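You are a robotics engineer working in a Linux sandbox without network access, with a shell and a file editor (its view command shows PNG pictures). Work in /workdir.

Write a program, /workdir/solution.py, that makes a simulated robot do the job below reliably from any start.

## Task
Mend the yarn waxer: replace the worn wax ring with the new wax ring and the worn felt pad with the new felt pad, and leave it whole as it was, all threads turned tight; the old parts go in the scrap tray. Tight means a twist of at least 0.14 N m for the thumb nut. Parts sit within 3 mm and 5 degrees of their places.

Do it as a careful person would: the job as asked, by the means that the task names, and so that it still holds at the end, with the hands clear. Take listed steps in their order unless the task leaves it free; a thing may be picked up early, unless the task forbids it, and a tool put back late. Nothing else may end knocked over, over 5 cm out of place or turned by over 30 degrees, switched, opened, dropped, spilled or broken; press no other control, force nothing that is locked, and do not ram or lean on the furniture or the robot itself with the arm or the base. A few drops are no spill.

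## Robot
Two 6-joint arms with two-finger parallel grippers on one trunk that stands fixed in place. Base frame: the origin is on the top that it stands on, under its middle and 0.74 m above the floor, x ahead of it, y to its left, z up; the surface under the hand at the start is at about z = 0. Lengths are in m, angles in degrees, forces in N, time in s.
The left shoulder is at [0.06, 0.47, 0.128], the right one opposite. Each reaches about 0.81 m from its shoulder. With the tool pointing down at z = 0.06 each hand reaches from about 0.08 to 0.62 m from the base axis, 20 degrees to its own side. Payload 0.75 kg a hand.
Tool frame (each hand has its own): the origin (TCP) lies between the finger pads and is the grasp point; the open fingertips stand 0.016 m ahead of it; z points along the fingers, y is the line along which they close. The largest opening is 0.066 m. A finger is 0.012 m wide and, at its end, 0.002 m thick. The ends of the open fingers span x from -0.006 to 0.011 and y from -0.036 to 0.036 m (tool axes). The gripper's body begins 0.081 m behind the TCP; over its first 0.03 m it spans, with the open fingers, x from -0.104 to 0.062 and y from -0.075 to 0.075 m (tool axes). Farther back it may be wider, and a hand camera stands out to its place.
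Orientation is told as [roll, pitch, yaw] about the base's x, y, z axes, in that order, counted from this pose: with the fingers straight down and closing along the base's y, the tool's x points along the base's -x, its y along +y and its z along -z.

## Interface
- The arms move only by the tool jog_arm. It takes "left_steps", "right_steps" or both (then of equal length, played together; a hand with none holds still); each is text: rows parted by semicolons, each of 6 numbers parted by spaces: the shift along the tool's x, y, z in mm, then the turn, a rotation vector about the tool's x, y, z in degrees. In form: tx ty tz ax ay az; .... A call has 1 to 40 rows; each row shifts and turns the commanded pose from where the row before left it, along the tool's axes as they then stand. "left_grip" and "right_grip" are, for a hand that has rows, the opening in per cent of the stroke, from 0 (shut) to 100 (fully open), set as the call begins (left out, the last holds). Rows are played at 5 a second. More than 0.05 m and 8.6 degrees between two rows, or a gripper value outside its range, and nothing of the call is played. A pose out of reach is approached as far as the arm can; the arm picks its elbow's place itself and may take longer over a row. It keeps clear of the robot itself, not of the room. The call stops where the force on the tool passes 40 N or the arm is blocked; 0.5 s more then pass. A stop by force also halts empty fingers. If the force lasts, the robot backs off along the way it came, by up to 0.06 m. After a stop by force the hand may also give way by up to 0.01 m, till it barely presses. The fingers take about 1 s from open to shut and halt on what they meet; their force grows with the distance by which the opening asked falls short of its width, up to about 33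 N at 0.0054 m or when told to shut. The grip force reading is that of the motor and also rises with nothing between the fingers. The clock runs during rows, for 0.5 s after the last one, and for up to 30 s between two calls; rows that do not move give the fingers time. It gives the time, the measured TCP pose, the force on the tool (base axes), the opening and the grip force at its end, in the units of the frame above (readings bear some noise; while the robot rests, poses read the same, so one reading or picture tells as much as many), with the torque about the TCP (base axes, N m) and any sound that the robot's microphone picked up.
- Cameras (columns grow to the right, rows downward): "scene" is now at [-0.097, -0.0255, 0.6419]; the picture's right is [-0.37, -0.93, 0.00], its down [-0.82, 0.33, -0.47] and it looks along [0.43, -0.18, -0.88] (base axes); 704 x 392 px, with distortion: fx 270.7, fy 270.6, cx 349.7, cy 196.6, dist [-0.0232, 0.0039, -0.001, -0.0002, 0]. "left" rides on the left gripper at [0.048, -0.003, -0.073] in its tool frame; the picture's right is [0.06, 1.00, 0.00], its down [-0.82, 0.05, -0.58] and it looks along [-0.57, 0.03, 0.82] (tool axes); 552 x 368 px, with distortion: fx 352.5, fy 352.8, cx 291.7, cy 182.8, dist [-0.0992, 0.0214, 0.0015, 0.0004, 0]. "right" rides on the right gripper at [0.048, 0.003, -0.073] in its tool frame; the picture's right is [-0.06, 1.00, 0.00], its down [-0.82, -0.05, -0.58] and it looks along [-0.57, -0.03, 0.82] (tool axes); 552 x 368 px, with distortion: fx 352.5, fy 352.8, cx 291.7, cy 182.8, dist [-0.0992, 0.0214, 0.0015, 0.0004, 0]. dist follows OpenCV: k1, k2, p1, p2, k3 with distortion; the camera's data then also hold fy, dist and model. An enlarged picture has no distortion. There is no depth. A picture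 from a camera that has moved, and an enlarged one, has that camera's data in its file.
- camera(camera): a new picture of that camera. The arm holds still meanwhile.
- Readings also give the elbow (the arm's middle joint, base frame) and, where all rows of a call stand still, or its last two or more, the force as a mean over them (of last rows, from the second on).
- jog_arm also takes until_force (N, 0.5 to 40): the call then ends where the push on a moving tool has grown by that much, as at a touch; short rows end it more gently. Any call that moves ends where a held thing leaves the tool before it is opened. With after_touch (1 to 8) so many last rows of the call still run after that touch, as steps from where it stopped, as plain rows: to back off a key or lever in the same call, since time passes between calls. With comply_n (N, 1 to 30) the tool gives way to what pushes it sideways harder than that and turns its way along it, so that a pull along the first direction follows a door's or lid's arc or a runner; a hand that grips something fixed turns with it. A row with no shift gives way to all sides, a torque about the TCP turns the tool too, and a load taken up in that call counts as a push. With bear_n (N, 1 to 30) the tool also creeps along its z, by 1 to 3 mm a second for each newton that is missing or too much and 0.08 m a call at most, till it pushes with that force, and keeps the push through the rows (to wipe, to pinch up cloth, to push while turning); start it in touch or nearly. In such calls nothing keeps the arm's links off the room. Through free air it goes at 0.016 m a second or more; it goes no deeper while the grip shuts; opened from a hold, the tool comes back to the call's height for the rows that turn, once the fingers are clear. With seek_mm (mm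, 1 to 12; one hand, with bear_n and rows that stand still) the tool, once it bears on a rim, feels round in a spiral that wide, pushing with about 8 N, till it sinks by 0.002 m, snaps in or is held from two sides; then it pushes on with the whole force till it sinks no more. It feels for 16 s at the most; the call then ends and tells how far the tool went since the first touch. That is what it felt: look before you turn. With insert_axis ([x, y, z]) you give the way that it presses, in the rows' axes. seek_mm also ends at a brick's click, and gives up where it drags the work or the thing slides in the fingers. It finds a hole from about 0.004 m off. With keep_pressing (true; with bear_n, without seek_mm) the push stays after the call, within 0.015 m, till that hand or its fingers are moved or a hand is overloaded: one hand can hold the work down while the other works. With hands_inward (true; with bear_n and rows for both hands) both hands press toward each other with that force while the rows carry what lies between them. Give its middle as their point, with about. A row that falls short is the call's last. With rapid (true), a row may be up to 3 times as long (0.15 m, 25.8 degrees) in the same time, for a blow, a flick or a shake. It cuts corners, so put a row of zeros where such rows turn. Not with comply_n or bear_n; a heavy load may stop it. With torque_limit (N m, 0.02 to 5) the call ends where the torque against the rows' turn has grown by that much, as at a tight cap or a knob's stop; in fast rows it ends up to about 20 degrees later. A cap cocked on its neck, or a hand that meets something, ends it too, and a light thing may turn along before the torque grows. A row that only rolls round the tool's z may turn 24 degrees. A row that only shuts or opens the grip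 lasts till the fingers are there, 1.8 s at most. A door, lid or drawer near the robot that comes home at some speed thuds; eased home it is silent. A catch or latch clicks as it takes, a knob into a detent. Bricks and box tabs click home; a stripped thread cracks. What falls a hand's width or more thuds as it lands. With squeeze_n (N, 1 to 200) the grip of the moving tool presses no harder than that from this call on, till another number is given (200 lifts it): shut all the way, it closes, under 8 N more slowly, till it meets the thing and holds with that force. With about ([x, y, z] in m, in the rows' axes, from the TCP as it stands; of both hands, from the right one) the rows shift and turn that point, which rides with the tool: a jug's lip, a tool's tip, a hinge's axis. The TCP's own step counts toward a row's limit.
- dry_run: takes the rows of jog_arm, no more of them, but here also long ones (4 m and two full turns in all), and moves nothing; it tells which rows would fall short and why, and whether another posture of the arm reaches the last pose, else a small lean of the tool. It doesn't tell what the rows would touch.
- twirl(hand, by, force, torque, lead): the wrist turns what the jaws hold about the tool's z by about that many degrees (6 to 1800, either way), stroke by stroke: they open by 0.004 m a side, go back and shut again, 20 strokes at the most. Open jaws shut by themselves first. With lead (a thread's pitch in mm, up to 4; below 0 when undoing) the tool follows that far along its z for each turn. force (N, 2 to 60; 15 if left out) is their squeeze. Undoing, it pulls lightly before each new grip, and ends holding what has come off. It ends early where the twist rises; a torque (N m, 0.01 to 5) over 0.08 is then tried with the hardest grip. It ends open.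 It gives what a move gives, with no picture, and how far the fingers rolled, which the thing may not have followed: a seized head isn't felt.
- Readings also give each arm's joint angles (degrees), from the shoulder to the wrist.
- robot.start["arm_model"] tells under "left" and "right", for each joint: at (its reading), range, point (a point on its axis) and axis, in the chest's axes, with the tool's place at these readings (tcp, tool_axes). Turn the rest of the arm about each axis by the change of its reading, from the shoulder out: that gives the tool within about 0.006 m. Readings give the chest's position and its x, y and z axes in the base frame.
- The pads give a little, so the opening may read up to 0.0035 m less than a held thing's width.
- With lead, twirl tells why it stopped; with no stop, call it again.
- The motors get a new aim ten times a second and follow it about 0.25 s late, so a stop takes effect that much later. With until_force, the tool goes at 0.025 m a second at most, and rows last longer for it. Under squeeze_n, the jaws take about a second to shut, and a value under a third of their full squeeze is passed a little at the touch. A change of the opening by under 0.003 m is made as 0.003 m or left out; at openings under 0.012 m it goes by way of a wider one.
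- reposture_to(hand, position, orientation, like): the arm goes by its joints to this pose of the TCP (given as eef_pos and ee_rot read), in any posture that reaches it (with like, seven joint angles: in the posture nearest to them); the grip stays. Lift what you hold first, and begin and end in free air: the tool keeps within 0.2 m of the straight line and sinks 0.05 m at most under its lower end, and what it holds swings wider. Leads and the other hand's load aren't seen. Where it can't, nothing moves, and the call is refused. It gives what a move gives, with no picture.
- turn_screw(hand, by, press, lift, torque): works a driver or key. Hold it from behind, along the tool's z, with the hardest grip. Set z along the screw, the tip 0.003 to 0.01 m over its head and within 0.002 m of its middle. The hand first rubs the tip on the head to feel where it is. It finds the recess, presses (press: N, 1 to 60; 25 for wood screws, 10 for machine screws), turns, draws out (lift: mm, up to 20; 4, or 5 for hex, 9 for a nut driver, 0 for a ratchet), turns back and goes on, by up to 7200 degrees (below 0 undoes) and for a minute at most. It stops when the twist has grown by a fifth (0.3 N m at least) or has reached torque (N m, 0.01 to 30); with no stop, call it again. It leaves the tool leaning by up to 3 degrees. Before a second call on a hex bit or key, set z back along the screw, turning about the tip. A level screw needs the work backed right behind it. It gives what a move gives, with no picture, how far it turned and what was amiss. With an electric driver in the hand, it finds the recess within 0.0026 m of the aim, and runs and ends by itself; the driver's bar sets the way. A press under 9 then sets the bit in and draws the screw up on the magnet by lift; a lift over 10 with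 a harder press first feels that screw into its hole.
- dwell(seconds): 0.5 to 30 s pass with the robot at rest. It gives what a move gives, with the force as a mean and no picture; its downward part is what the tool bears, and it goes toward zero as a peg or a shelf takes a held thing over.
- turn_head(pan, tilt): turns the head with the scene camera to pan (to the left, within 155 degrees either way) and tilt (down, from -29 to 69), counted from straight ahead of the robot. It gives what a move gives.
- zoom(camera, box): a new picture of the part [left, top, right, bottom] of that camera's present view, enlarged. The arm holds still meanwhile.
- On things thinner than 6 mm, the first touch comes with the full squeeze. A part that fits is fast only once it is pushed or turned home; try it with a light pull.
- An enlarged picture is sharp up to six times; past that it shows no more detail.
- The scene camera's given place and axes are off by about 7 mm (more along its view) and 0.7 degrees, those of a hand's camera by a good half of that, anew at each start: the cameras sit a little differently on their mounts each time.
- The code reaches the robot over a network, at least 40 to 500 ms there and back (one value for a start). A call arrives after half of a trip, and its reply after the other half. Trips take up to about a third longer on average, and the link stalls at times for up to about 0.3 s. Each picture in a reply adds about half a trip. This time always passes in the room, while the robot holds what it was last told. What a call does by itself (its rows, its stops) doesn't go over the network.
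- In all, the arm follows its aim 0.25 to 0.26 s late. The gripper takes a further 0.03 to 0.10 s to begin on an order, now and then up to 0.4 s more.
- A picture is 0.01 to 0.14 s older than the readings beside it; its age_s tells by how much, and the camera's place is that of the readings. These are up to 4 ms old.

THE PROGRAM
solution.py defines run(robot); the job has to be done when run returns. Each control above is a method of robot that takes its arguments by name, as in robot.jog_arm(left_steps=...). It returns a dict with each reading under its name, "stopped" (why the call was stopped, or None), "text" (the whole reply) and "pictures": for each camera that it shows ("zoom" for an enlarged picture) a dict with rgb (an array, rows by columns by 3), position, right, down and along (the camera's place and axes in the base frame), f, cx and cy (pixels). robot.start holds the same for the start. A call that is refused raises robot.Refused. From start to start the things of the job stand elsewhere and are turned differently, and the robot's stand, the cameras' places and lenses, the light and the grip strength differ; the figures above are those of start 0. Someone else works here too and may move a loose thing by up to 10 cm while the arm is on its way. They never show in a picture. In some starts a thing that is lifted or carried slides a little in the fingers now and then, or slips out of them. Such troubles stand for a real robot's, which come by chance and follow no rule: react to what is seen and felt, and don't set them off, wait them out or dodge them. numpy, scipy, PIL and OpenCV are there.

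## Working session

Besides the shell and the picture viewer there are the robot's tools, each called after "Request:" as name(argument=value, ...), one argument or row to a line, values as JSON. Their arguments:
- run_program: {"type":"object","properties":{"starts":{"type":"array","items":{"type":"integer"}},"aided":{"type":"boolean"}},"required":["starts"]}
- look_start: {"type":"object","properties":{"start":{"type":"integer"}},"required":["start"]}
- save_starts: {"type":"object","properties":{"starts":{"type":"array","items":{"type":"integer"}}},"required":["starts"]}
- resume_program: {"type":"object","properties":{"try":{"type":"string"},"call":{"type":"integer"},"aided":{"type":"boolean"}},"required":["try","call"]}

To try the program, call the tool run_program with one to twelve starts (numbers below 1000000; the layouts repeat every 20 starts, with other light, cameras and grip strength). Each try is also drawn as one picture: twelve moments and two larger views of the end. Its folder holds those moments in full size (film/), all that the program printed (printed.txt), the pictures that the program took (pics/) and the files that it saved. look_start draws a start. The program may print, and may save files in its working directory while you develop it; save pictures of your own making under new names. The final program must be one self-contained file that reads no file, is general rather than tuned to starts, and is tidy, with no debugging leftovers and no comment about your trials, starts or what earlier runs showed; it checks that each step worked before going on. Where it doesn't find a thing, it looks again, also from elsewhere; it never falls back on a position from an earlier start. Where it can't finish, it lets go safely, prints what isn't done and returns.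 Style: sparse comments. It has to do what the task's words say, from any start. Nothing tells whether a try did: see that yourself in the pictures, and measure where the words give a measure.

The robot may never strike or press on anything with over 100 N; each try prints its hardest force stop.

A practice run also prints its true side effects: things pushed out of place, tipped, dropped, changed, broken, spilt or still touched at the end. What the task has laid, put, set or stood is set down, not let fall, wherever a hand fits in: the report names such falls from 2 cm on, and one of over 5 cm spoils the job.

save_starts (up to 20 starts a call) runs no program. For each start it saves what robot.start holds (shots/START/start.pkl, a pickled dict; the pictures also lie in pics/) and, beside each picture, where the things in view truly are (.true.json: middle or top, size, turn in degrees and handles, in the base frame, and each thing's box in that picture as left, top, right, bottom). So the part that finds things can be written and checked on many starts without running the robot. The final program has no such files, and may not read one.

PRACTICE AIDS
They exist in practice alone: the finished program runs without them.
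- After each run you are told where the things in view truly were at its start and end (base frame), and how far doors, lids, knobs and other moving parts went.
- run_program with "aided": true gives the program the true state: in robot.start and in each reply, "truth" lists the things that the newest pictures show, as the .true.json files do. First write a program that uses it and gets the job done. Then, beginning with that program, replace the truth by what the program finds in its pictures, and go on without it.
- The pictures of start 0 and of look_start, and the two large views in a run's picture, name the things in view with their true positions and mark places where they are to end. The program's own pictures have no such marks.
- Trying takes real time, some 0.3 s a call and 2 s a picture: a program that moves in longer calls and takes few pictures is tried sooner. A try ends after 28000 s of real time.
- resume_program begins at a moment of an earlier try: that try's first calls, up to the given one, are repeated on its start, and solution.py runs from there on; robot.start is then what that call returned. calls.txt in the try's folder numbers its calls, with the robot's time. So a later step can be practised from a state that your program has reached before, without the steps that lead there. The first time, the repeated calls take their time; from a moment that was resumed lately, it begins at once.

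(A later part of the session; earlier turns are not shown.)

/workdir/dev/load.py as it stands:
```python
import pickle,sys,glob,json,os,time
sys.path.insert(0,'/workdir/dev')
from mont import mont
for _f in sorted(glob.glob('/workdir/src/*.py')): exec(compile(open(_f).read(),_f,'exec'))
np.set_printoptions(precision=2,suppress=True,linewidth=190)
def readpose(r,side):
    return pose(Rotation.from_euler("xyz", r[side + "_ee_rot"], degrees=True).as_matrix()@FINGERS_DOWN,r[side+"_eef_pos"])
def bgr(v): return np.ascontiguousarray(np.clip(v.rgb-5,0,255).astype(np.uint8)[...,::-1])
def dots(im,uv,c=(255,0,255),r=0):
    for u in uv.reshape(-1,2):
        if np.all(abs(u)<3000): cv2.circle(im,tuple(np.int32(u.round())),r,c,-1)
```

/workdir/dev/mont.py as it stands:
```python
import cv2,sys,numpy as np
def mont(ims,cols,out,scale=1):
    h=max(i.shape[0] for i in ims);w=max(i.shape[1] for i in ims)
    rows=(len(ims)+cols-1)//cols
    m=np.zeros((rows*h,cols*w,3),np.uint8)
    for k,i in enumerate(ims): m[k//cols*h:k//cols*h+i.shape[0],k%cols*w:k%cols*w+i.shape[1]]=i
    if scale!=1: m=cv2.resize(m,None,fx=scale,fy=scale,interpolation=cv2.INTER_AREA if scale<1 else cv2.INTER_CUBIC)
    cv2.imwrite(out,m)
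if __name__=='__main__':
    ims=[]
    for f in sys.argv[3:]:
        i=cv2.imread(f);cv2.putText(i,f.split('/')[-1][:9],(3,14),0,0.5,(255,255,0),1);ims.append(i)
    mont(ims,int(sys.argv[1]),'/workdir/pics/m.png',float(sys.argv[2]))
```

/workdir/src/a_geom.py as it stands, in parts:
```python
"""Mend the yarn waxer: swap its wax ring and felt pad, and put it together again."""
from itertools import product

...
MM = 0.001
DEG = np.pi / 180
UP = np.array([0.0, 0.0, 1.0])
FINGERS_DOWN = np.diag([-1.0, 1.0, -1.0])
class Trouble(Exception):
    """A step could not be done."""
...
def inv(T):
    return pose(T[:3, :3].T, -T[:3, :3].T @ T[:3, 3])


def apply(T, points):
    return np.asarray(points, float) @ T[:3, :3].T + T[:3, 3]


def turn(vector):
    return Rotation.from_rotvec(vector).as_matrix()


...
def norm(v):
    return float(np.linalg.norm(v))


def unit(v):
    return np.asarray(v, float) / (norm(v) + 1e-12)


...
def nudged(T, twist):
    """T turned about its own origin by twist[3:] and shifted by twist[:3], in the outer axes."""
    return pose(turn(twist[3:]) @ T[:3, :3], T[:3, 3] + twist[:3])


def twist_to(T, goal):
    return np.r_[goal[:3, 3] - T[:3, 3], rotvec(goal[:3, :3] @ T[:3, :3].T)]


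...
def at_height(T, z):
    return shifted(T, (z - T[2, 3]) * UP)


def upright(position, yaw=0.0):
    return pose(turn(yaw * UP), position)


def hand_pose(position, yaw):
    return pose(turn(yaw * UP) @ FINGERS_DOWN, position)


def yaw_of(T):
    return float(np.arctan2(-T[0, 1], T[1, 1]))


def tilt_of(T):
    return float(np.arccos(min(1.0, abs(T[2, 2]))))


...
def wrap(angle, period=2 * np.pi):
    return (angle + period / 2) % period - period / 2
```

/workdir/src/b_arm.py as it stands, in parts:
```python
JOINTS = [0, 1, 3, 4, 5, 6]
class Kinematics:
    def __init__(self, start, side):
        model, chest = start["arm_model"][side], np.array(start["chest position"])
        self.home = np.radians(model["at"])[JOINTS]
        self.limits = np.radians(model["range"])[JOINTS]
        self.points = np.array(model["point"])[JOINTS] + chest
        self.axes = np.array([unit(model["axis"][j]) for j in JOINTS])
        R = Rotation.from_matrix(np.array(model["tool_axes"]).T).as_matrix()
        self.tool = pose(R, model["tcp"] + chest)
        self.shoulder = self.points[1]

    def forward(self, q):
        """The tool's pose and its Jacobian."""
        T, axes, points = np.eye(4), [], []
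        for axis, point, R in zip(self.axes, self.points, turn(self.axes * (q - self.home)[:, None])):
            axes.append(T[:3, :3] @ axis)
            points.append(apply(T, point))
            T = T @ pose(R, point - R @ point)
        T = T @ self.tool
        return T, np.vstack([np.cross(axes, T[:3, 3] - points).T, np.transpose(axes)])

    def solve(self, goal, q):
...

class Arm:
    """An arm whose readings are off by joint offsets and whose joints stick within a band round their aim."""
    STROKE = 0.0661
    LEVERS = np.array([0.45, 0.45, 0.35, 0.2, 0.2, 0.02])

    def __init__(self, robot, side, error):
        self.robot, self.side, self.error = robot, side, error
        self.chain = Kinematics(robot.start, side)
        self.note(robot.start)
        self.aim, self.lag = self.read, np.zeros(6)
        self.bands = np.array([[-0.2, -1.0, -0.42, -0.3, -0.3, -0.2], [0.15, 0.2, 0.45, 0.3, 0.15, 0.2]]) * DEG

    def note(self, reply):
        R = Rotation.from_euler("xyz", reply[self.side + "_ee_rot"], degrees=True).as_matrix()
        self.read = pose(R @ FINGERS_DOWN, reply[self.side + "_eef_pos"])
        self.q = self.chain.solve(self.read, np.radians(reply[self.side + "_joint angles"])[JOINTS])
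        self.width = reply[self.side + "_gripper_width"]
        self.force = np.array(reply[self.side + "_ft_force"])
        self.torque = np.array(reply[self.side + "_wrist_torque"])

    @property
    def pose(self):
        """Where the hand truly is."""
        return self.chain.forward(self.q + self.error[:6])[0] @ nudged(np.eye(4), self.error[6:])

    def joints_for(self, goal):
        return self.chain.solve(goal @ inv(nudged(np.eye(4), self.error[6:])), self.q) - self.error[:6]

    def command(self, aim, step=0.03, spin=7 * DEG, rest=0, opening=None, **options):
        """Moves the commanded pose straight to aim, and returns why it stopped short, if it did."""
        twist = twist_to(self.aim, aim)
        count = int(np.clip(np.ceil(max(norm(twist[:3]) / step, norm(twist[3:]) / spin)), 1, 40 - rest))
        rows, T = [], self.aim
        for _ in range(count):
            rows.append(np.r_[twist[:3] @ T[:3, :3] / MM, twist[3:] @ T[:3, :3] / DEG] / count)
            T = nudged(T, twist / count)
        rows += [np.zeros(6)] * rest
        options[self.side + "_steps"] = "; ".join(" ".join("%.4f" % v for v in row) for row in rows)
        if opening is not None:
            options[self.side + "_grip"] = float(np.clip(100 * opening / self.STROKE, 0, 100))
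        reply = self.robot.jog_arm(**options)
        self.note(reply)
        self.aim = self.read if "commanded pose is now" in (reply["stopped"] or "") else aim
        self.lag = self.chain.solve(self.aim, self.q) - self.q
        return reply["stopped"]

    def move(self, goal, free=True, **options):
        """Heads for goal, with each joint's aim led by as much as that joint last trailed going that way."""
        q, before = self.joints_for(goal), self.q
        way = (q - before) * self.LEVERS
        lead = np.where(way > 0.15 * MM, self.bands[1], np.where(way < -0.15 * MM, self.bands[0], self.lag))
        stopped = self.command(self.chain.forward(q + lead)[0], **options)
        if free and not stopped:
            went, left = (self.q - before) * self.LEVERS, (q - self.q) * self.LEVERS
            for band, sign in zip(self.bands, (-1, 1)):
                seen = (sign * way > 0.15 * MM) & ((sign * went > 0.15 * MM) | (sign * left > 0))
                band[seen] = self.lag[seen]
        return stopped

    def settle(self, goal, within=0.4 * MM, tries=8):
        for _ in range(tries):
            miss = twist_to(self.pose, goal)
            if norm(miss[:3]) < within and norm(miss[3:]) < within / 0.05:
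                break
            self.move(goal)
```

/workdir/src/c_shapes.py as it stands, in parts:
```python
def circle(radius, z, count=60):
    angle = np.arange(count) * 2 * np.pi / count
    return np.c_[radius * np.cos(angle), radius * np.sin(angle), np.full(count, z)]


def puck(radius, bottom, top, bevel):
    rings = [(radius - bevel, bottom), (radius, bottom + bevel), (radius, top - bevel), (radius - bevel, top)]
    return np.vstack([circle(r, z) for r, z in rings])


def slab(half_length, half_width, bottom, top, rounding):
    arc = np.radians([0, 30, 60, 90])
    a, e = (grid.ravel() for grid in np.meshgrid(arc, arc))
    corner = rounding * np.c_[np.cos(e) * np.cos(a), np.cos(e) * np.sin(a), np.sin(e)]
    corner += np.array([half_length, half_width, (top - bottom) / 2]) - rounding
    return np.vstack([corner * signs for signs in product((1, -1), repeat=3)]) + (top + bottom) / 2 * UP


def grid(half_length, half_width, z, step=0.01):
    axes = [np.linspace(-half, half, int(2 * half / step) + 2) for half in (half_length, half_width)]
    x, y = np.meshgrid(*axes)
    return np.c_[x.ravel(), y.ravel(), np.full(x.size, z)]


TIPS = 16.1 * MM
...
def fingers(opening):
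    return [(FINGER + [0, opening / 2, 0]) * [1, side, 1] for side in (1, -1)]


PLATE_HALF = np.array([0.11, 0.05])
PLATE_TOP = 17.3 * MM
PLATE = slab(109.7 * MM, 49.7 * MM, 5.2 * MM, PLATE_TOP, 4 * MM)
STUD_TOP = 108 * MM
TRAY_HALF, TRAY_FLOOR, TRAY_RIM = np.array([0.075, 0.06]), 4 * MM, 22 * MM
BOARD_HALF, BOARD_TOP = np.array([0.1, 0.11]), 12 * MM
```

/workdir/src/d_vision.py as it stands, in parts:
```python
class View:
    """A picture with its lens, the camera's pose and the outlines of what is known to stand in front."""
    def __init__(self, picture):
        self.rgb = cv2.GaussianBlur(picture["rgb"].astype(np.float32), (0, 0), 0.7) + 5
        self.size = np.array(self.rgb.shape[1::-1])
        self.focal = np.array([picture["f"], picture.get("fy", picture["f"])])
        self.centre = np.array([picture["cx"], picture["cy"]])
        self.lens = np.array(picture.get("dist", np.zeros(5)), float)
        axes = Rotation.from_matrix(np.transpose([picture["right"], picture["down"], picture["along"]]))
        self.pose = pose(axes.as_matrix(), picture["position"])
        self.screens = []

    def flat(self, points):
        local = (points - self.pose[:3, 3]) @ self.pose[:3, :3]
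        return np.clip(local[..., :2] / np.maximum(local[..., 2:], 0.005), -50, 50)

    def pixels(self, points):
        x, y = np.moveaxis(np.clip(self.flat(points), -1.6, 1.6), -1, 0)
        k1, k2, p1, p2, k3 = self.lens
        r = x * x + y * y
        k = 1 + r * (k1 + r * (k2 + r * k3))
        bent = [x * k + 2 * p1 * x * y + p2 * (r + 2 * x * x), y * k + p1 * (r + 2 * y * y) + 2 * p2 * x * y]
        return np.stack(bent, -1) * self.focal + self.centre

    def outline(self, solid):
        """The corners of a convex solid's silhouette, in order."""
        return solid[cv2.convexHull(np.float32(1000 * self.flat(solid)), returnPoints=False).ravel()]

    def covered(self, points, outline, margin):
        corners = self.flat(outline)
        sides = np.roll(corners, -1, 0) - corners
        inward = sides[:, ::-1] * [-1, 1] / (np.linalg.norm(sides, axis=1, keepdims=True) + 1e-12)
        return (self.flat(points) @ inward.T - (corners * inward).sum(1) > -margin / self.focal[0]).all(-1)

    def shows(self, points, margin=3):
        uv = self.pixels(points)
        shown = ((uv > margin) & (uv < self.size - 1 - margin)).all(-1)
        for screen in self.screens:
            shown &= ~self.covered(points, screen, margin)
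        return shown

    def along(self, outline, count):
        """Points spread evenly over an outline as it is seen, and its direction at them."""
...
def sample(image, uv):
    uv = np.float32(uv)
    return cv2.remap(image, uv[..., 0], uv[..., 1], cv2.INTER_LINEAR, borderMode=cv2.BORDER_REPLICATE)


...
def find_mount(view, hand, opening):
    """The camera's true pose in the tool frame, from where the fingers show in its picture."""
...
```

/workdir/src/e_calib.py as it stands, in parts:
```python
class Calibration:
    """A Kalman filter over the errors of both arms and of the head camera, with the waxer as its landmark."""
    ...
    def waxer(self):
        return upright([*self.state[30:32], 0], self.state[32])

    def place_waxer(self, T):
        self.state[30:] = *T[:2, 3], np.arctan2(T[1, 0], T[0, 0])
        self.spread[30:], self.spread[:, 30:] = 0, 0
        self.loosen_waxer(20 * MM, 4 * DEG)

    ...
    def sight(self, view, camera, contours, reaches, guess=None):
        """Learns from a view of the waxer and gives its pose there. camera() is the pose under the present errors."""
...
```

View /workdir/pics/m.png

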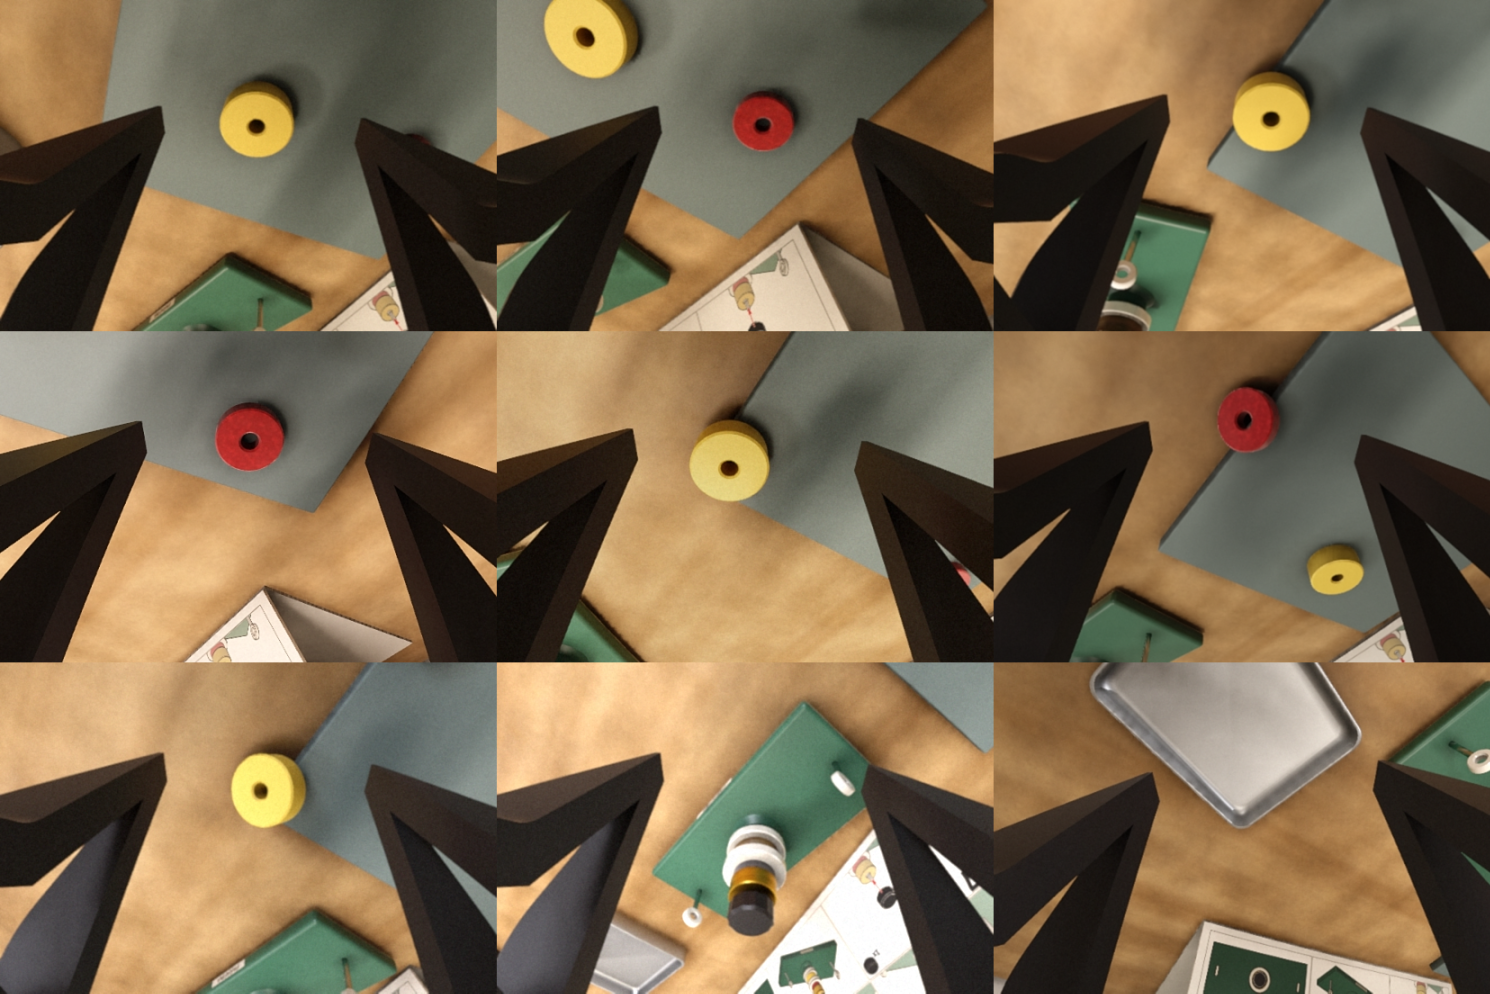

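```bash
cd /workdir; python3 - <<'E'
s=open('src/d_vision.py').read()
s=s.replace('''    def covered(self, points, outline, margin):
        corners = self.flat(outline)
''','''    def screen(self, solid):
        self.screens.append(self.flat(self.outline(solid)))

    def covered(self, points, corners, margin):
''')
s=s.replace('''        self.screens = []
''','''        self.screens = []

    @cached_property
    def tint(self):
        """Log red/green, log green/blue and log green, each counted from the table's wood."""
        tint = np.log(self.rgb) @ np.float32([[1, 0, 0], [-1, 1, 1], [0, -1, 0]])
        wood = tint[(abs(tint - WOOD) < [0.16, 0.2, 0.8]).all(-1)]
        return tint - (np.median(wood, 0) if len(wood) > 3000 else WOOD)

    @cached_property
    def colour(self):
        return self.rgb @ np.float32([[1, 0, 0.2], [-1, 1, 0.2], [0, -1, 0.2]]) / 12
''')
s='WOOD = np.float32([0.3, 0.47, 4.8])\n\n\n'+s
open('src/d_vision.py','w').write(s)
s=open('src/a_geom.py').read()
s=s.replace('from itertools import product','from functools import cached_property\nfrom itertools import product')
open('src/a_geom.py','w').write(s)
s=open('src/b_arm.py').read()
s=s[:s.index('class Arm:')]+'''class Arm:
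    """An arm whose readings are off by joint offsets and whose joints stick within a band round their aim."""
    STROKE = 0.0661
    LEVERS = np.array([0.45, 0.45, 0.35, 0.2, 0.2, 0.02])
    BANDS = np.array([[-0.2, -0.9, -0.45, -0.3, -0.3, -0.2], [0.15, 0.2, 0.4, 0.3, 0.2, 0.2]]) * DEG

    def __init__(self, robot, side, error):
        self.robot, self.side, self.error = robot, side, error
        self.chain = Kinematics(robot.start, side)
        self.note(robot.start)
        self.aim, self.bias = self.read, np.zeros(6)

    def note(self, reply):
        R = Rotation.from_euler("xyz", reply[self.side + "_ee_rot"], degrees=True).as_matrix()
        self.read = pose(R @ FINGERS_DOWN, reply[self.side + "_eef_pos"])
        self.q = self.chain.solve(self.read, np.radians(reply[self.side + "_joint angles"])[JOINTS])
        self.width = reply[self.side + "_gripper_width"]
        self.force = np.array(reply[self.side + "_ft_force"])
        self.twist = float(np.dot(reply[self.side + "_wrist_torque"], self.read[:3, 2]))

    @property
    def pose(self):
        """Where the hand truly is."""
        return self.chain.forward(self.q + self.error[:6])[0] @ nudged(np.eye(4), self.error[6:])

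    @property
    def lag(self):
        return self.chain.solve(self.aim, self.q) - self.q

    def joints_for(self, goal):
        return self.chain.solve(goal @ inv(nudged(np.eye(4), self.error[6:])), self.q) - self.error[:6]

    def bearing(self, point):
        return np.arctan2(*(point - self.chain.shoulder)[1::-1])

    def reaches(self, T):
        wrist = apply(T, self.chain.wrist)
        out = wrist - self.chain.shoulder
        roll = wrap(yaw_of(T) - self.bearing(wrist))
        return norm(out[:2]) > 0.18 and norm(out) < self.chain.span - 0.008 and abs(roll) < 150 * DEG

    def command(self, aim, step=0.03, spin=7 * DEG, rest=0, opening=None, **options):
        """Moves the commanded pose straight to aim, and returns why it stopped short, if it did."""
        twist = twist_to(self.aim, aim)
        count = int(np.clip(np.ceil(max(norm(twist[:3]) / step, norm(twist[3:]) / spin)), 1, 40 - rest))
        rows, T = [], self.aim
        for _ in range(count):
            rows.append(np.r_[twist[:3] @ T[:3, :3] / MM, twist[3:] @ T[:3, :3] / DEG] / count)
            T = nudged(T, twist / count)
        rows += [np.zeros(6)] * rest
        options[self.side + "_steps"] = "; ".join(" ".join("%.4f" % v for v in row) for row in rows)
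        if opening is not None:
            options[self.side + "_grip"] = float(np.clip(100 * opening / self.STROKE, 0, 100))
        reply = self.robot.jog_arm(**options)
        self.note(reply)
        self.aim = self.read if "commanded pose is now" in (reply["stopped"] or "") else aim
        return reply["stopped"]

    def move(self, goal, **options):
        """Heads for goal, each joint's aim leading by as much as that joint trails when it goes that way."""
        q, lag = self.joints_for(goal), self.lag
        way = (q - self.q) * self.LEVERS
        edge = self.bias + np.where(way > 0, self.BANDS[1], self.BANDS[0])
        fine = lag + np.clip(abs(way) / (2 * MM), 0, 0.7) * np.sign(way) * np.maximum((edge - lag) * np.sign(way), 0)
        far = abs(way) > 3 * MM
        aim = np.where(far, q + edge, self.q + 0.8 * (q - self.q) + fine)
        stopped = self.command(self.chain.forward(aim)[0], **options)
        if not stopped and "until_force" not in options:
            self.bias += 0.3 * far * np.clip(q - self.q, -0.6 * DEG, 0.6 * DEG)
        return stopped

    def settle(self, goal, within=0.8 * MM, tries=6):
        for _ in range(tries):
            miss = twist_to(self.pose, goal) * [1, 1, 0.6, 0.06, 0.06, 0.02]
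            if norm(miss) < within:
                break
            self.move(goal)

    def roll(self, angle, advance=0.0, **options):
        """Turns the last joint alone, while the hand goes along its axis by advance."""
        steps = int(np.ceil(abs(angle) / (170 * DEG)))
        for _ in range(steps):
            stopped = self.command(self.aim @ upright(advance / steps * UP, angle / steps), **options)
            if stopped:
                return stopped
'''
s=s.replace('''        self.shoulder = self.points[1]
''','''        self.shoulder, self.wrist = self.points[1], apply(inv(self.tool), self.points[4])
        self.span = norm(self.points[2] - self.points[1]) + norm(self.points[4] - self.points[2])
''')
open('src/b_arm.py','w').write(s)
E
cat > src/f_table.py <<'E'
CELL = 2.5 * MM
CELLS = np.stack(np.meshgrid(np.arange(-0.08, 0.66, CELL), np.arange(-0.62, 0.56, CELL), indexing="ij"), -1)


def cell_of(points):
    index = np.rint((np.asarray(points)[..., :2] - CELLS[0, 0]) / CELL).astype(int)
    return tuple(np.moveaxis(np.clip(index, 0, np.array(CELLS.shape[:2]) - 1), -1, 0))


def cells_in(T, half):
    return (abs((CELLS - T[:2, 3]) @ T[:2, :2]) < half).all(-1)


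def cells_near(point, radius):
    return np.linalg.norm(CELLS - point[:2], axis=-1) < radius


def grown(cells, margin):
    size = 2 * int(round(margin / CELL)) + 1
    return cv2.dilate(np.float32(cells), cv2.getStructuringElement(cv2.MORPH_ELLIPSE, (size, size)))


def ramp(value, zero, one):
    return np.clip((value - zero) / (one - zero), -1, 1)


def greenness(view):
    return ramp(0.6 * view.tint[..., 1] - view.tint[..., 0], 0.25, 0.35) * (view.tint[..., 1] < 0.1)


def greyness(view):
    return np.minimum(ramp(view.tint[..., 1], -0.2, -0.3), ramp(view.tint[..., 2], -1.1, -0.9))


def woodness(view):
    return np.minimum(ramp(np.linalg.norm(view.tint[..., :2], axis=2), 0.23, 0.17), ramp(view.tint[..., 2], -1.1, -0.9))


def from_above(view, image, z):
    """An image laid over the table's cells at height z, zero where the view doesn't show them."""
    points = np.dstack([CELLS, np.full(CELLS.shape[:2], z)])
    return sample(np.float32(image), view.pixels(points)) * view.shows(points)


def find_rectangle(evidence, half, where=True, yaws=np.arange(-180, 0, 6) * DEG):
    """The pose of the rectangle that is best filled with evidence and bare round about, and its score up to 1."""
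    span = np.arange(-1, 1.001, 1 / int((norm(half) + 0.02) / CELL)) * int((norm(half) + 0.02) / CELL) * CELL
    offsets = np.stack(np.meshgrid(span, span, indexing="ij"), -1)

    def trial(yaw):
        beyond = (abs(offsets @ turn(yaw * UP)[:2, :2]) - half).max(-1)
        inside = np.clip(0.5 - beyond / CELL, 0, 1)
        around = (1 - inside) * (beyond < 0.014)
        kernel = (inside / inside.sum() - around / around.sum()) / 2
        scores = np.where(where, cv2.filter2D(np.float32(evidence), -1, kernel, borderType=cv2.BORDER_CONSTANT), -1)
        best = np.unravel_index(scores.argmax(), scores.shape)
        return scores[best], yaw, best

    _, rough, _ = max(map(trial, yaws))
    score, yaw, best = max(map(trial, rough + np.arange(-3, 4) * DEG))
    return upright([*CELLS[best], 0], yaw), score


def hand_underside(opening):
    """Points on the fingers, the camera and the body of a hand, in its tool frame."""
    points = [grid(0.085, 0.075, TIPS - 0.095, 0.012) - [0.02, 0, 0], grid(0.022, 0.024, TIPS - 0.075) + [0.048, 0, 0]]
    for h in np.arange(0, 0.09, 0.005):
        xs = np.linspace(-1.3 * MM - 0.36 * h, 8.5 * MM + 0.2 * h, 3)
        ys = opening / 2 + np.array([0, 2 * MM + 0.45 * h])
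        points.append([[x, side * y, TIPS - h] for x, y, side in product(xs, ys, (1, -1))])
    return np.vstack(points)


class Room:
    """How much room a hand has over a map of heights."""
    MARGINS = np.array([0, 2.5, 5, 10, 15, 20]) * MM

    def __init__(self, heights):
        self.maps = np.dstack([grown(heights, margin) for margin in self.MARGINS])

    def around(self, points):
        """The count of margins that the points keep, for each set of points along the last axis but one."""
        return (self.maps[cell_of(points)] < points[..., 2:] - 0.3 * MM).all(-2).sum(-1)
E
cat > src/g_parts.py <<'E'
class Part:
    """A round part of the waxer. Its pose is that of the middle of its underside."""

    def __init__(self, name, diameter, height, seat, bevel, tint, hole=4.7, neck=0):
        self.name, self.tint = name, np.float32(tint)
        self.radius, self.height, self.seat, self.hole = diameter * MM / 2, height * MM, seat * MM, hole * MM
        self.solid = puck(self.radius, neck * MM, self.height, bevel * MM)
        self.gap = min(4 * MM, 0.28 * self.height) if hole else 2 * MM
        self.pose = None

    def middle(self, T=None):
        return apply(self.pose if T is None else T, self.height / 2 * UP)

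    def face(self, view, T):
        return self.height if apply(inv(T), view.pose[:3, 3])[2] > self.height / 2 else 0.0

    def contours(self, view):
        def at(T, reach):
            found = [(view.colour, *view.along(view.outline(apply(T, self.solid)), 72))]
            if self.hole and reach < 9:
                rim = view.outline(apply(T, circle(self.hole, self.face(view, T))))
                found.append((view.colour, *view.along(rim, 20)))
            return found
        return at


def waxer_contours(view, stack):
    """The plate's outline, and those of the porcelain discs and the nut where they stand out from what is behind."""
    green = 3 * np.tanh(-(view.tint[..., 0] + WOOD[0]) / 0.24)
    images = {"disc": np.sqrt(view.rgb.min(2)), "nut": -np.sqrt(view.rgb.max(2))}
    alike = {"disc": ("disc",), "nut": ("weight", "pad", "ring")}
    bodies = [("plate", PLATE)] + [(part.name.split()[-1], part.solid + part.seat * UP) for part in stack]
    posts = [puck(0.012, PLATE_TOP, 0.065, 0) + [side * 0.085, 0, 0] for side in (1, -1)]
    posts.append(puck(0.005, PLATE_TOP, STUD_TOP, 0))

    def at(T, reach):
        outlines = [view.outline(apply(T, solid)) for _, solid in bodies]
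        corners = [view.flat(outline) for outline in outlines]
        found, margin = [], min(reach, 8) + 2
        for i, (kind, _) in enumerate(bodies):
            if kind != "plate" and (kind not in images or reach > 6):
                continue
            points, directions = view.along(outlines[i], 200 if kind == "plate" else 60)
            hiding = corners[i + 1:] + [corners[k] for k in range(i) if bodies[k][0] in alike[kind]]
            if kind == "plate":
                hiding += [view.flat(view.outline(apply(T, post))) for post in posts]
            shown = ~np.any([view.covered(points, c, margin) for c in hiding] + [np.zeros(len(points))], 0)
            found.append((images.get(kind, green), points[shown], directions[shown]))
        return found
    return at
E
cat > src/h_hand.py <<'E'
SAFE_HEIGHT = 0.155


class Slipped(Trouble):
    """A part has left the fingers."""


class Hand(Arm):
    """An arm with its camera and the part that it holds."""

    def __init__(self, robot, side, error):
        super().__init__(robot, side, error)
        self.told_mount = self.mount = inv(self.read) @ View(robot.start["pictures"][side]).pose
        self.part, self.hold = None, None

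    def camera(self):
        return self.pose @ self.mount

    def look(self):
        view = View(self.robot.camera(camera=self.side)["pictures"][self.side])
        self.read = view.pose @ inv(self.told_mount)
        self.q = self.chain.solve(self.read, self.q)
        view.pose = self.camera()
        for finger in fingers(self.width + (2 * MM if self.part else 0)):
            view.screen(apply(self.pose, finger))
        return view

    def calibrate(self):
        view = self.look()
        view.screens = []
        mount, share = find_mount(view, self.pose, self.width)
        if share > 0.6:
            self.mount = mount
        return share > 0.85

    def solids(self):
        """Convex solids that hold the hand and the arm."""
        elbow, wrist = self.chain.places(self.q)[[2, 4]]
        ball = slab(0.055, 0.055, -0.055, 0.055, 0.03)
        hand = np.vstack([hand_underside(self.STROKE), grid(0.085, 0.075, -0.14, 0.1) - [0.02, 0, 0]])
        return [apply(self.pose, hand)] + [np.vstack([ball + a, ball + b]) for a, b in (
            (wrist, apply(self.pose, -0.14 * UP)), (wrist, elbow), (elbow, self.chain.shoulder))]

    def check_hold(self):
        if self.part and self.width < 2 * self.part.radius - 8 * MM:
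            raise Slipped("the %s slipped out of the fingers" % self.part.name)

    def go(self, goal, **options):
        for _ in range(3):
            stopped = self.move(goal, **options)
            self.check_hold()
            if not stopped or norm(twist_to(self.pose, goal)[:3]) < 4 * MM:
                return
            if "force" in stopped or "blocked" in stopped:
                break
        raise Trouble("the %s hand was stopped on its way: %s" % (self.side, stopped))

    def rise(self, **options):
        if self.pose[2, 3] < SAFE_HEIGHT - 8 * MM:
            self.go(at_height(self.pose, SAFE_HEIGHT), **options)

    def travel(self, goal, **options):
        """Goes up, across over everything, and down to goal."""
        self.rise()
        above = at_height(goal, max(goal[2, 3], SAFE_HEIGHT))
        roll = [wrap(yaw_of(T) - self.bearing(T[:3, 3])) for T in (self.pose, goal)]
        if abs(roll[1] - roll[0]) > 90 * DEG:
            halfway = (self.pose[:3, 3] + above[:3, 3]) / 2
            self.go(hand_pose(halfway, self.bearing(halfway) + np.mean(roll)))
        self.go(above, **options)
        if above[2, 3] > goal[2, 3] + MM:
            self.go(goal, step=0.02)

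    def withdraw(self):
        goal = hand_pose([0.3, self.chain.shoulder[1], 0.21], 0)
        if norm(twist_to(self.pose, goal)[:3]) > 0.02:
            self.travel(goal)

    def vantage(self, target, back, height):
        """A pose that much short of target, from which the camera looks at it."""
        yaw = self.bearing(target)
        back = max(back, norm((target - self.chain.shoulder)[:2]) - 0.54)
        return at_height(hand_pose(target - back * turn(yaw * UP)[:, 0], yaw), height)

    def feel_to(self, goal, force=12):
        """A slow, short move that ends at a touch. Gives how far short of goal it ended."""
        self.move(goal, step=0.005, until_force=force)
        return float(twist_to(self.pose, goal)[:3] @ unit(goal[:3, 2]))

    def grip(self, squeeze):
        self.command(self.aim, rest=1, opening=0, squeeze_n=squeeze)

    def open(self, opening):
        self.part = None
        self.command(self.aim, rest=1, opening=opening)
E
python3 - <<'E'
s=open('/workdir/src/b_arm.py').read()
s=s.replace('''    def forward(self, q):
        """The tool's pose and its Jacobian."""
        T, axes, points = np.eye(4), [], []
''','''    def links(self, q):
        T, axes, points = np.eye(4), [], []
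''').replace('''        T = T @ self.tool
        return T, np.vstack''','''        return T @ self.tool, np.array(axes), np.array(points)

    def forward(self, q):
        """The tool's pose and its Jacobian."""
        T, axes, points = self.links(q)
        return T, np.vstack''').replace("np.transpose(axes)])","axes.T])")
open('/workdir/src/b_arm.py','w').write(s)
s=open('/workdir/src/h_hand.py').read()
s=s.replace("self.chain.places(self.q)[[2, 4]]","self.chain.links(self.q)[2][[2, 4]]")
open('/workdir/src/h_hand.py','w').write(s)
E
cat > dev/t4.py <<'E'
exec(open('/workdir/dev/load.py').read())
STACK=[Part("lower disc",48.3,9,35,.7,0),Part("worn wax ring",38,16,44,1,0),Part("porcelain disc",48.3,9,60,.7,0),Part("worn felt pad",32,9,69,.7,0),Part("brass weight",34,16,78,1,0),Part("thumb nut",29.8,19,96,2,0,0,5)]
ims=[]
for s in (3,5,6,10,12,13):
    LOG=pickle.load(open(f'runs/016_start{s}/log.pkl','rb'));st=LOG[0]['start']
    tr={t['name']:t for t in st['truth'] if 'centre' in t}
    class R:
        start=st
        def camera(self,camera):return self.next
    r=R();cal=Calibration();H={k:Hand(r,k,cal.errors[k]) for k in ('right','left')}
    if s==3:print(H['right'].chain.wrist,H['right'].chain.span,H['right'].chain.shoulder,np.degrees(H['right'].chain.limits).tolist())
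    for l in LOG[1:3]:
        r.next=l['reply'];h=H[l['side']];h.q=h.chain.solve(hand_pose([.3,h.chain.shoulder[1],.21],0),h.q);print(h.calibrate(),end=' ')
    t0=time.time();v=View(LOG[4]['reply']['pictures']['zoom'])
    W,sc=find_rectangle(from_above(v,greenness(v),.015),PLATE_HALF);cal.place_waxer(W)
    g=from_above(v,greyness(v),.012);g[cells_in(W,PLATE_HALF+.005)]=-1
    B,sb=find_rectangle(g,BOARD_HALF);g[cells_in(B,BOARD_HALF+.005)]=-1;T,stt=find_rectangle(g,TRAY_HALF+.002)
    def cmp(T,n):
        t=tr[n];return (T[:2,3]-t['centre'][:2])*1e3,round(np.degrees(wrap(np.arctan2(T[1,0],T[0,0])-t['yaw']*DEG,np.pi)),1)
    print(s,cmp(W,'yarn waxer'),'%.2f'%sc,cmp(B,'waxer parts board'),'%.2f'%sb,cmp(T,'scrap tray'),'%.2f'%stt,'%.1fs'%(time.time()-t0))
    v=View(LOG[5]['reply']['pictures']['zoom']);told=v.pose
    res=cal.sight(v,lambda:nudged(told,cal.errors['scene']),waxer_contours(v,STACK),(20,12,6,4,3,2))
    print('  scene',res is not None and cmp(res,'yarn waxer'),cal.errors['scene'][:3]*1e3,np.degrees(cal.errors['scene'][3:]))
    for l in LOG[6:]:
        if l['tag']!='waxer':continue
        r.next=l['reply'];h=H[l['side']];t0=time.time();v=h.look();W0=cal.waxer
        G,sc=find_rectangle(from_above(v,greenness(v),.015),PLATE_HALF,cells_near(W0[:3,3],.07),cal.state[32]+np.array([-6,0,6])*DEG)
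        res=cal.sight(v,h.camera,waxer_contours(v,STACK),(25,15,10,6,4,3,2),G)
        print('  ',l['side'],'%.2f'%sc,(G-W0)[:2,3]*1e3,res is not None and (cmp(res,'yarn waxer'),res[2,3]*1e3,round(np.degrees(tilt_of(res)),2)),np.degrees(h.error[:6]),'%.1fs'%(time.time()-t0))
    v=View(LOG[4]['reply']['pictures']['zoom']);v.pose=nudged(v.pose,cal.errors['scene'])
    ims.append(np.uint8(np.dstack([from_above(v,f(v),.0) for f in (greyness,greenness,woodness)])[::-1,::-1]*127+127))
mont(ims,3,'pics/m.png',1)
E
python3 dev/t4.py 2>&1 | sed 's/np.float64//g; s/array//g'
```

```text
[-0.   0.  -0.2] 0.6058518646113702 [ 0.06 -0.47  0.13] [[-175.0, 175.0], [-104.0, 70.0], [2.0, 178.0], [-175.0, 175.0], [-105.00000000000001, 126.0], [-175.0, 175.0]]
True True 3 (([ 1., -5.]), (0.0)) 0.70 (([ 4.5, -0. ]), (-0.0)) 0.69 (([  4.5, -20. ]), (-1.0)) 0.85 0.7s
  scene (([-7.34, -6.57]), (-0.1)) [  1.34   0.25 -17.77] [-0.16  0.15  0.03]
   right 0.62 [5.84 6.57] ((([ 2.04, -0.75]), (0.6)), (0.0014140091321534858), (0.0)) [-0.03 -0.15  0.09  0.09 -0.09  1.78] 0.2s
   right 0.48 [1.46 5.75] ((([ 2.2 , -0.63]), (0.6)), (0.028070580501860728), (0.01)) [-0.03 -0.05  0.02  0.08 -0.08  1.78] 0.1s
   left 0.52 [ 1.29 13.11] ((([ 1.78, -1.23]), (0.5)), (0.0015633264824133548), (0.0)) [-0.59 -0.67 -0.11  2.08  0.02  1.54] 0.1s
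   left 0.43 [-0.78 -1.28] ((([ 1.98, -1.21]), (0.4)), (0.14859442158430458), (0.02)) [-0.75 -0.6  -0.07  2.21 -0.12  1.24] 0.1s
True True 5 (([-5. ,  6.5]), (-1.0)) 0.79 (([-1. ,  9.5]), (0.0)) 0.84 (([-1.,  2.]), (-1.0)) 0.89 0.7s
  scene (([-6.86,  2.07]), (-0.7)) [ 0.3   0.71 -2.28] [-0.53  0.14  0.02]
   right 0.67 [14.36 -3.07] ((([-7.63,  4.98]), (-0.4)), (-0.0035433349665073884), (0.0)) [-0.24 -0.37 -0.07  3.62  0.77  1.53] 0.1s
   right 0.57 [-2.37 -0.99] ((([-7.2,  4. ]), (-0.1)), (0.009468562700947447), (0.0)) [-0.48 -0.42  0.02  3.6   0.75  0.97] 0.1s
   left 0.54 [12.13  9.92] ((([-0.64,  0.12]), (-0.5)), (0.015395464636192555), (0.01)) [ 0.82 -0.73  0.34 -0.22 -1.37 -3.16] 0.1s
   left 0.40 [ 0.64 -3.64] ((([0.19, 0.03]), (-0.8)), (0.13845209005513875), (0.01)) [ 0.6  -0.52  0.18 -0.2  -1.45 -3.58] 0.1s
True True 6 (([-2.5,  7.5]), (0.0)) 0.73 (([-2. ,  7.5]), (1.0)) 0.90 (([6., 3.]), (0.0)) 0.91 0.6s
  scene (([2.63, 2.12]), (0.0)) [-0.82  0.86  6.05] [-0.58 -0.16  0.03]
   right 0.58 [-5.13  0.37] ((([-3.49, -0.45]), (-0.5)), (-0.0023012165129063355), (0.0)) [ 0.05 -0.47 -0.18 -0.56  1.04 -2.15] 0.1s
   right 0.43 [-1.51  2.95] ((([-3.3 ,  0.86]), (-0.4)), (0.10504794918153972), (0.0)) [ 0.03 -0.2  -0.36 -0.57  0.88 -2.26] 0.1s
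   left 0.43 [-11.71  11.53] ((([5.08, 1.13]), (-1.3)), (0.003866729931444545), (0.0)) [ 1.57  0.38 -0.13 -5.22 -1.85  0.21] 0.1s
   left 0.32 [ 2.42 -8.63] ((([4.39, 1.42]), (-1.1)), (0.02600662845665844), (0.01)) [ 1.78  0.41 -0.16 -5.26 -1.76  0.59] 0.1s
True True 10 (([-9.5, -1.5]), (-1.0)) 0.69 (([-7., -2.]), (0.0)) 0.91 (([-6., -4.]), (-1.0)) 0.92 0.7s
  scene (([-3.19, -4.69]), (-0.7)) [-1.01  0.51  4.04] [-0.31 -0.38  0.  ]
   right 0.59 [ 1.19 -1.81] ((([1.36, 4.06]), (-0.7)), (0.006402421385135469), (0.0)) [ 0.34 -0.36  0.07 -0.79 -1.   -2.25] 0.1s
   right 0.48 [-0.86 -0.56] ((([0.59, 2.45]), (-0.9)), (-0.04572608004699752), (0.01)) [ 0.49 -0.54  0.2  -0.75 -0.85 -1.78] 0.1s
   left 0.42 [ 19.92 -36.53] False [0. 0. 0. 0. 0. 0.] 0.1s
   left 0.33 [ 32.42 -41.53] ((([-0.29,  2.59]), (-0.8)), (-0.003990540562189948), (0.0)) [-0.02 -0.09  0.07 -2.05  1.73 -1.25] 0.1s
True True 12 (([-0.5,  0.5]), (0.0)) 0.77 (([2.5, 2.5]), (-1.0)) 0.80 (([ 4.5, -5. ]), (0.0)) 0.84 0.6s
  scene (([-6.98, -0.51]), (-0.1)) [ 1.04  0.16 -0.69] [-0.11  0.5   0.01]
   right 0.66 [18.98  6.01] ((([-13.55,   9.82]), (0.2)), (-0.0024291538309264855), (0.0)) [-0.49 -0.28  0.04  5.    1.21  0.76] 0.1s
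   right 0.54 [0.55 0.68] ((([-13.57,   9.05]), (0.4)), (-0.013029731752292157), (0.01)) [-0.6  -0.34  0.08  5.    1.29  0.57] 0.1s
   left 0.65 [3.04 6.43] ((([-2.51,  4.53]), (-0.6)), (0.029947423446938324), (0.02)) [ 2.12 -0.52  0.29 -4.35 -1.49 -2.6 ] 0.1s
   left 0.48 [-0.49 -1.56] ((([-1.61,  3.5 ]), (-0.6)), (0.13586025926876966), (0.0)) [ 2.07 -0.28  0.08 -4.41 -1.51 -2.69] 0.1s
True True 13 (([1. , 3.5]), (1.0)) 0.63 (([ 2.5, 12.5]), (1.0)) 0.75 (([10., -6.]), (0.0)) 0.80 0.6s
  scene (([-13.57,   3.87]), (0.7)) [  2.33  -0.06 -12.9 ] [-0.06  0.6   0.01]
   right 0.60 [ 12.07 -15.37] ((([-5.65,  5.7 ]), (0.9)), (-0.0012876440196354889), (0.0)) [ 0.22 -0.38 -0.06  1.83 -0.6   0.77] 0.1s
   right 0.49 [1.65 0.3 ] ((([-5.96,  5.85]), (0.8)), (0.09929796172769297), (0.01)) [ 0.31 -0.27 -0.14  1.84 -0.6   1.03] 0.1s
   left 0.61 [ 21.94 -12.43] ((([-3.78,  0.97]), (0.8)), (3.2412013502053534e-05), (0.0)) [-1.34 -0.66  0.54  3.19  2.49 -2.98] 0.1s
   left 0.60 [-0.22  0.02] ((([-2.85,  0.36]), (0.6)), (0.0997748345498203), (0.01)) [-1.47 -0.45  0.33  3.17  2.49 -3.26] 0.1s
```

```bash
cd /workdir; cat >> dev/t4.py <<'E'
ims=[cv2.resize(i,(552,322)) for i in ims[:3]]
for s,i in ((10,9),(6,10),(3,10)):
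    LOG=pickle.load(open(f'runs/016_start{s}/log.pkl','rb'));v=View(LOG[i]['reply']['pictures']['left'])
    ims.insert(len(ims),bgr(v))
for s,i in ((10,9),(6,10),(3,10)):
    LOG=pickle.load(open(f'runs/016_start{s}/log.pkl','rb'));v=View(LOG[i]['reply']['pictures']['left'])
    ims.append(np.uint8(np.dstack([f(v) for f in (greyness,greenness,woodness)])*127+127))
mont(ims,3,'pics/m.png',.8)
E
python3 dev/t4.py >/dev/null
```

```text
(no output)
```

View /workdir/pics/m.png

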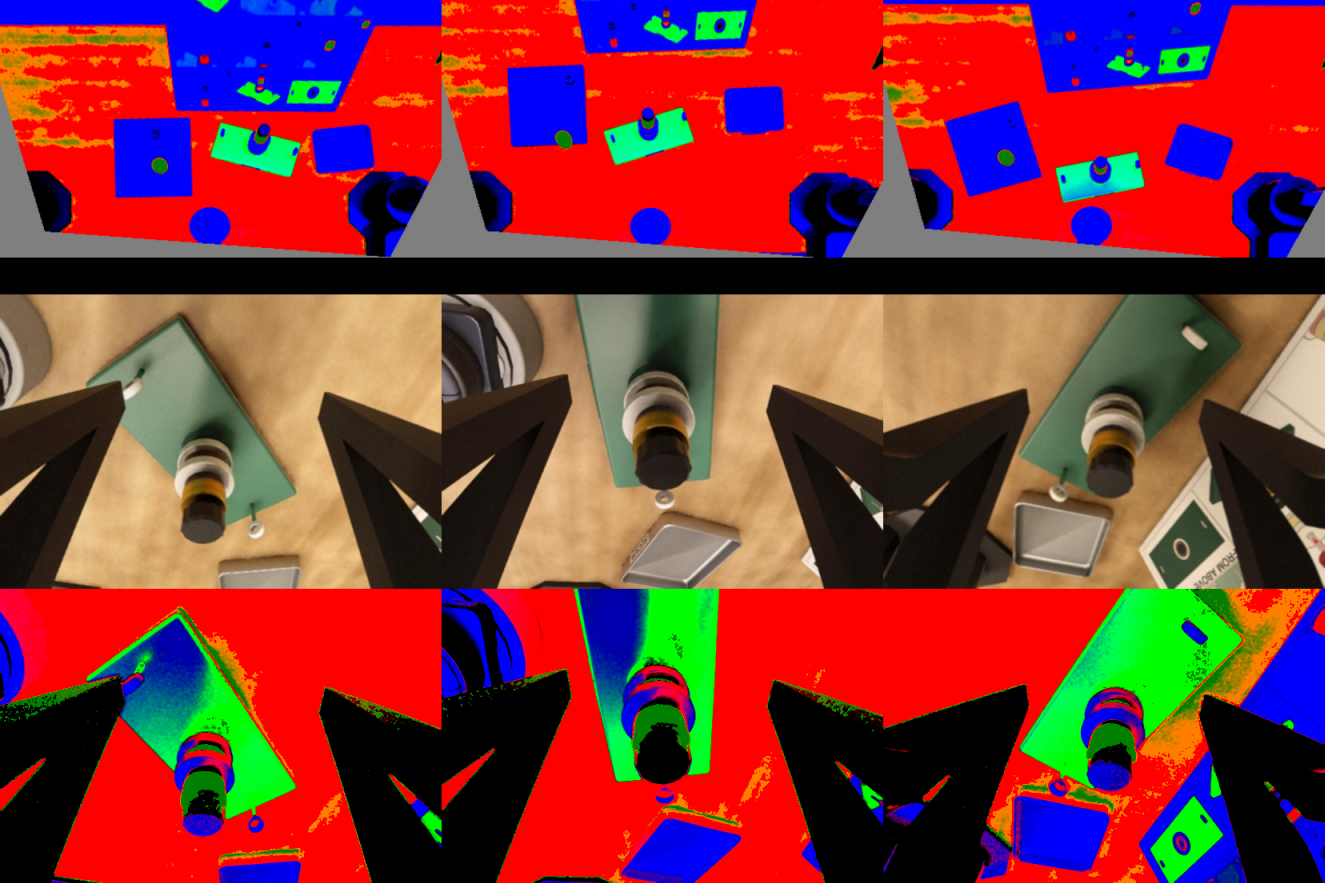

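```bash
cd /workdir; python3 - <<'E'
s=open('src/f_table.py').read()
a=s.index('def greenness');b=s.index('def from_above')
s=s[:a]+'''def greenness(view):
    red, yellow, _ = cv2.split(view.tint)
    return np.minimum((ramp(red, -0.2, -0.3) + ramp(0.6 * yellow - red, 0.2, 0.3)) / 2, ramp(yellow, 0.2, 0.1))


def greyness(view):
    return np.minimum(ramp(view.tint[..., 1], -0.2, -0.3), ramp(view.tint[..., 2], -1.0, -0.8))


def woodness(view):
    red, yellow, light = cv2.split(view.tint)
    return np.minimum(ramp(np.hypot(red + 0.13 * light, yellow + 0.18 * light), 0.22, 0.16), ramp(light, -1.3, -1.1))


'''+s[b:]
open('src/f_table.py','w').write(s)
E
cat > dev/t5.py <<'E'
exec(open('/workdir/dev/load.py').read())
for s in (3,5,6,10,12,13):
    LOG=pickle.load(open(f'runs/016_start{s}/log.pkl','rb'));o=[]
    for i in (4,6,9):
        v=View(list(LOG[i]['reply']['pictures'].values())[0]);t=v.tint[woodness(v)>0]
        o+=[np.polyfit(t[:,2],t[:,0],1)[0].round(2),np.polyfit(t[:,2],t[:,1],1)[0].round(2),'|']
    for i,m in ((12,lambda t:(t[...,1]>.3)&(t[...,2]>0)),(14,lambda t:t[...,0]>.45)):
        v=View(list(LOG[i]['reply']['pictures'].values())[0]);o.append(np.median(v.tint[m(v.tint)],0))
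    v=View(list(LOG[4]['reply']['pictures'].values())[0])
    for m in (lambda t:(t[...,1]>.35)&(t[...,2]>0),lambda t:(t[...,0]>.55)&(t[...,1]<0)): o.append(np.median(v.tint[m(v.tint)],0))
    print(*o)
E
python3 dev/t5.py; python3 dev/t4.py 2>&1 | sed 's/np.float64//g; s/array//g' | cut -c1-75 | grep -v scene | sed -n '12,22p'
```

```text
-0.16 -0.28 | -0.13 -0.17 | -0.16 -0.26 | [-0.1   0.37  0.34] [ 1.03 -0.38 -0.97] [-0.14  0.4   0.56] [ 0.97 -0.4  -0.99]
-0.16 -0.27 | -0.11 -0.12 | -0.12 -0.14 | [-0.08  0.4   0.24] [ 1.13 -0.38 -1.38] [-0.13  0.4   0.54] [ 0.8  -0.39 -0.8 ]
-0.2 -0.26 | -0.11 -0.08 | -0.12 -0.1 | [-0.07  0.36  0.14] [ 1.04 -0.33 -1.21] [-0.1   0.46  0.17] [ 0.85 -0.38 -0.84]
-0.2 -0.3 | -0.12 -0.1 | -0.12 -0.14 | [-0.06  0.36  0.09] [ 1.03 -0.28 -1.23] [-0.04  0.51  0.08] [ 0.74 -0.35 -0.75]
-0.17 -0.28 | -0.11 -0.13 | -0.12 -0.12 | [-0.08  0.46  0.24] [ 1.02 -0.42 -1.12] [-0.12  0.46  0.49] [ 1.03 -0.45 -1.06]
-0.19 -0.27 | -0.14 -0.17 | -0.14 -0.18 | [-0.17  0.33  0.36] [ 0.99 -0.36 -1.02] [-0.09  0.44  0.23] [ 0.9  -0.4  -0.91]
True True 6 (([-2.5,  7.5]), (0.0)) 0.82 (([-2. ,  7.5]), (1.0)) 0.89 (([6.
   right 0.65 [-5.13  0.37] ((([-3.49, -0.45]), (-0.5)), (-0.00230121651290
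   right 0.51 [-1.51  2.95] ((([-3.3 ,  0.86]), (-0.4)), (0.105047949181539
   left 0.50 [-11.71  11.53] ((([5.08, 1.13]), (-1.3)), (0.0038667299314445
   left 0.39 [ 2.42 -8.63] ((([4.39, 1.42]), (-1.1)), (0.02600662845665844)
True True 10 (([-9.5, -1.5]), (-1.0)) 0.80 (([-7., -2.]), (0.0)) 0.91 (([-6
   right 0.67 [ 3.69 -1.81] ((([1.43, 4.03]), (-0.7)), (0.00641861257897794
   right 0.54 [-0.93 -0.53] ((([0.57, 2.47]), (-0.9)), (-0.0457034082315583
   left 0.57 [ -7.56 -14.05] ((([-0.24,  2.57]), (-0.8)), (-0.0050402530942
   left 0.52 [0.73 0.93] ((([-1.16,  2.9 ]), (-0.6)), (0.10597063478161019)
True True 12 (([-0.5,  0.5]), (0.0)) 0.79 (([2.5, 2.5]), (-1.0)) 0.81 (([ 4
```

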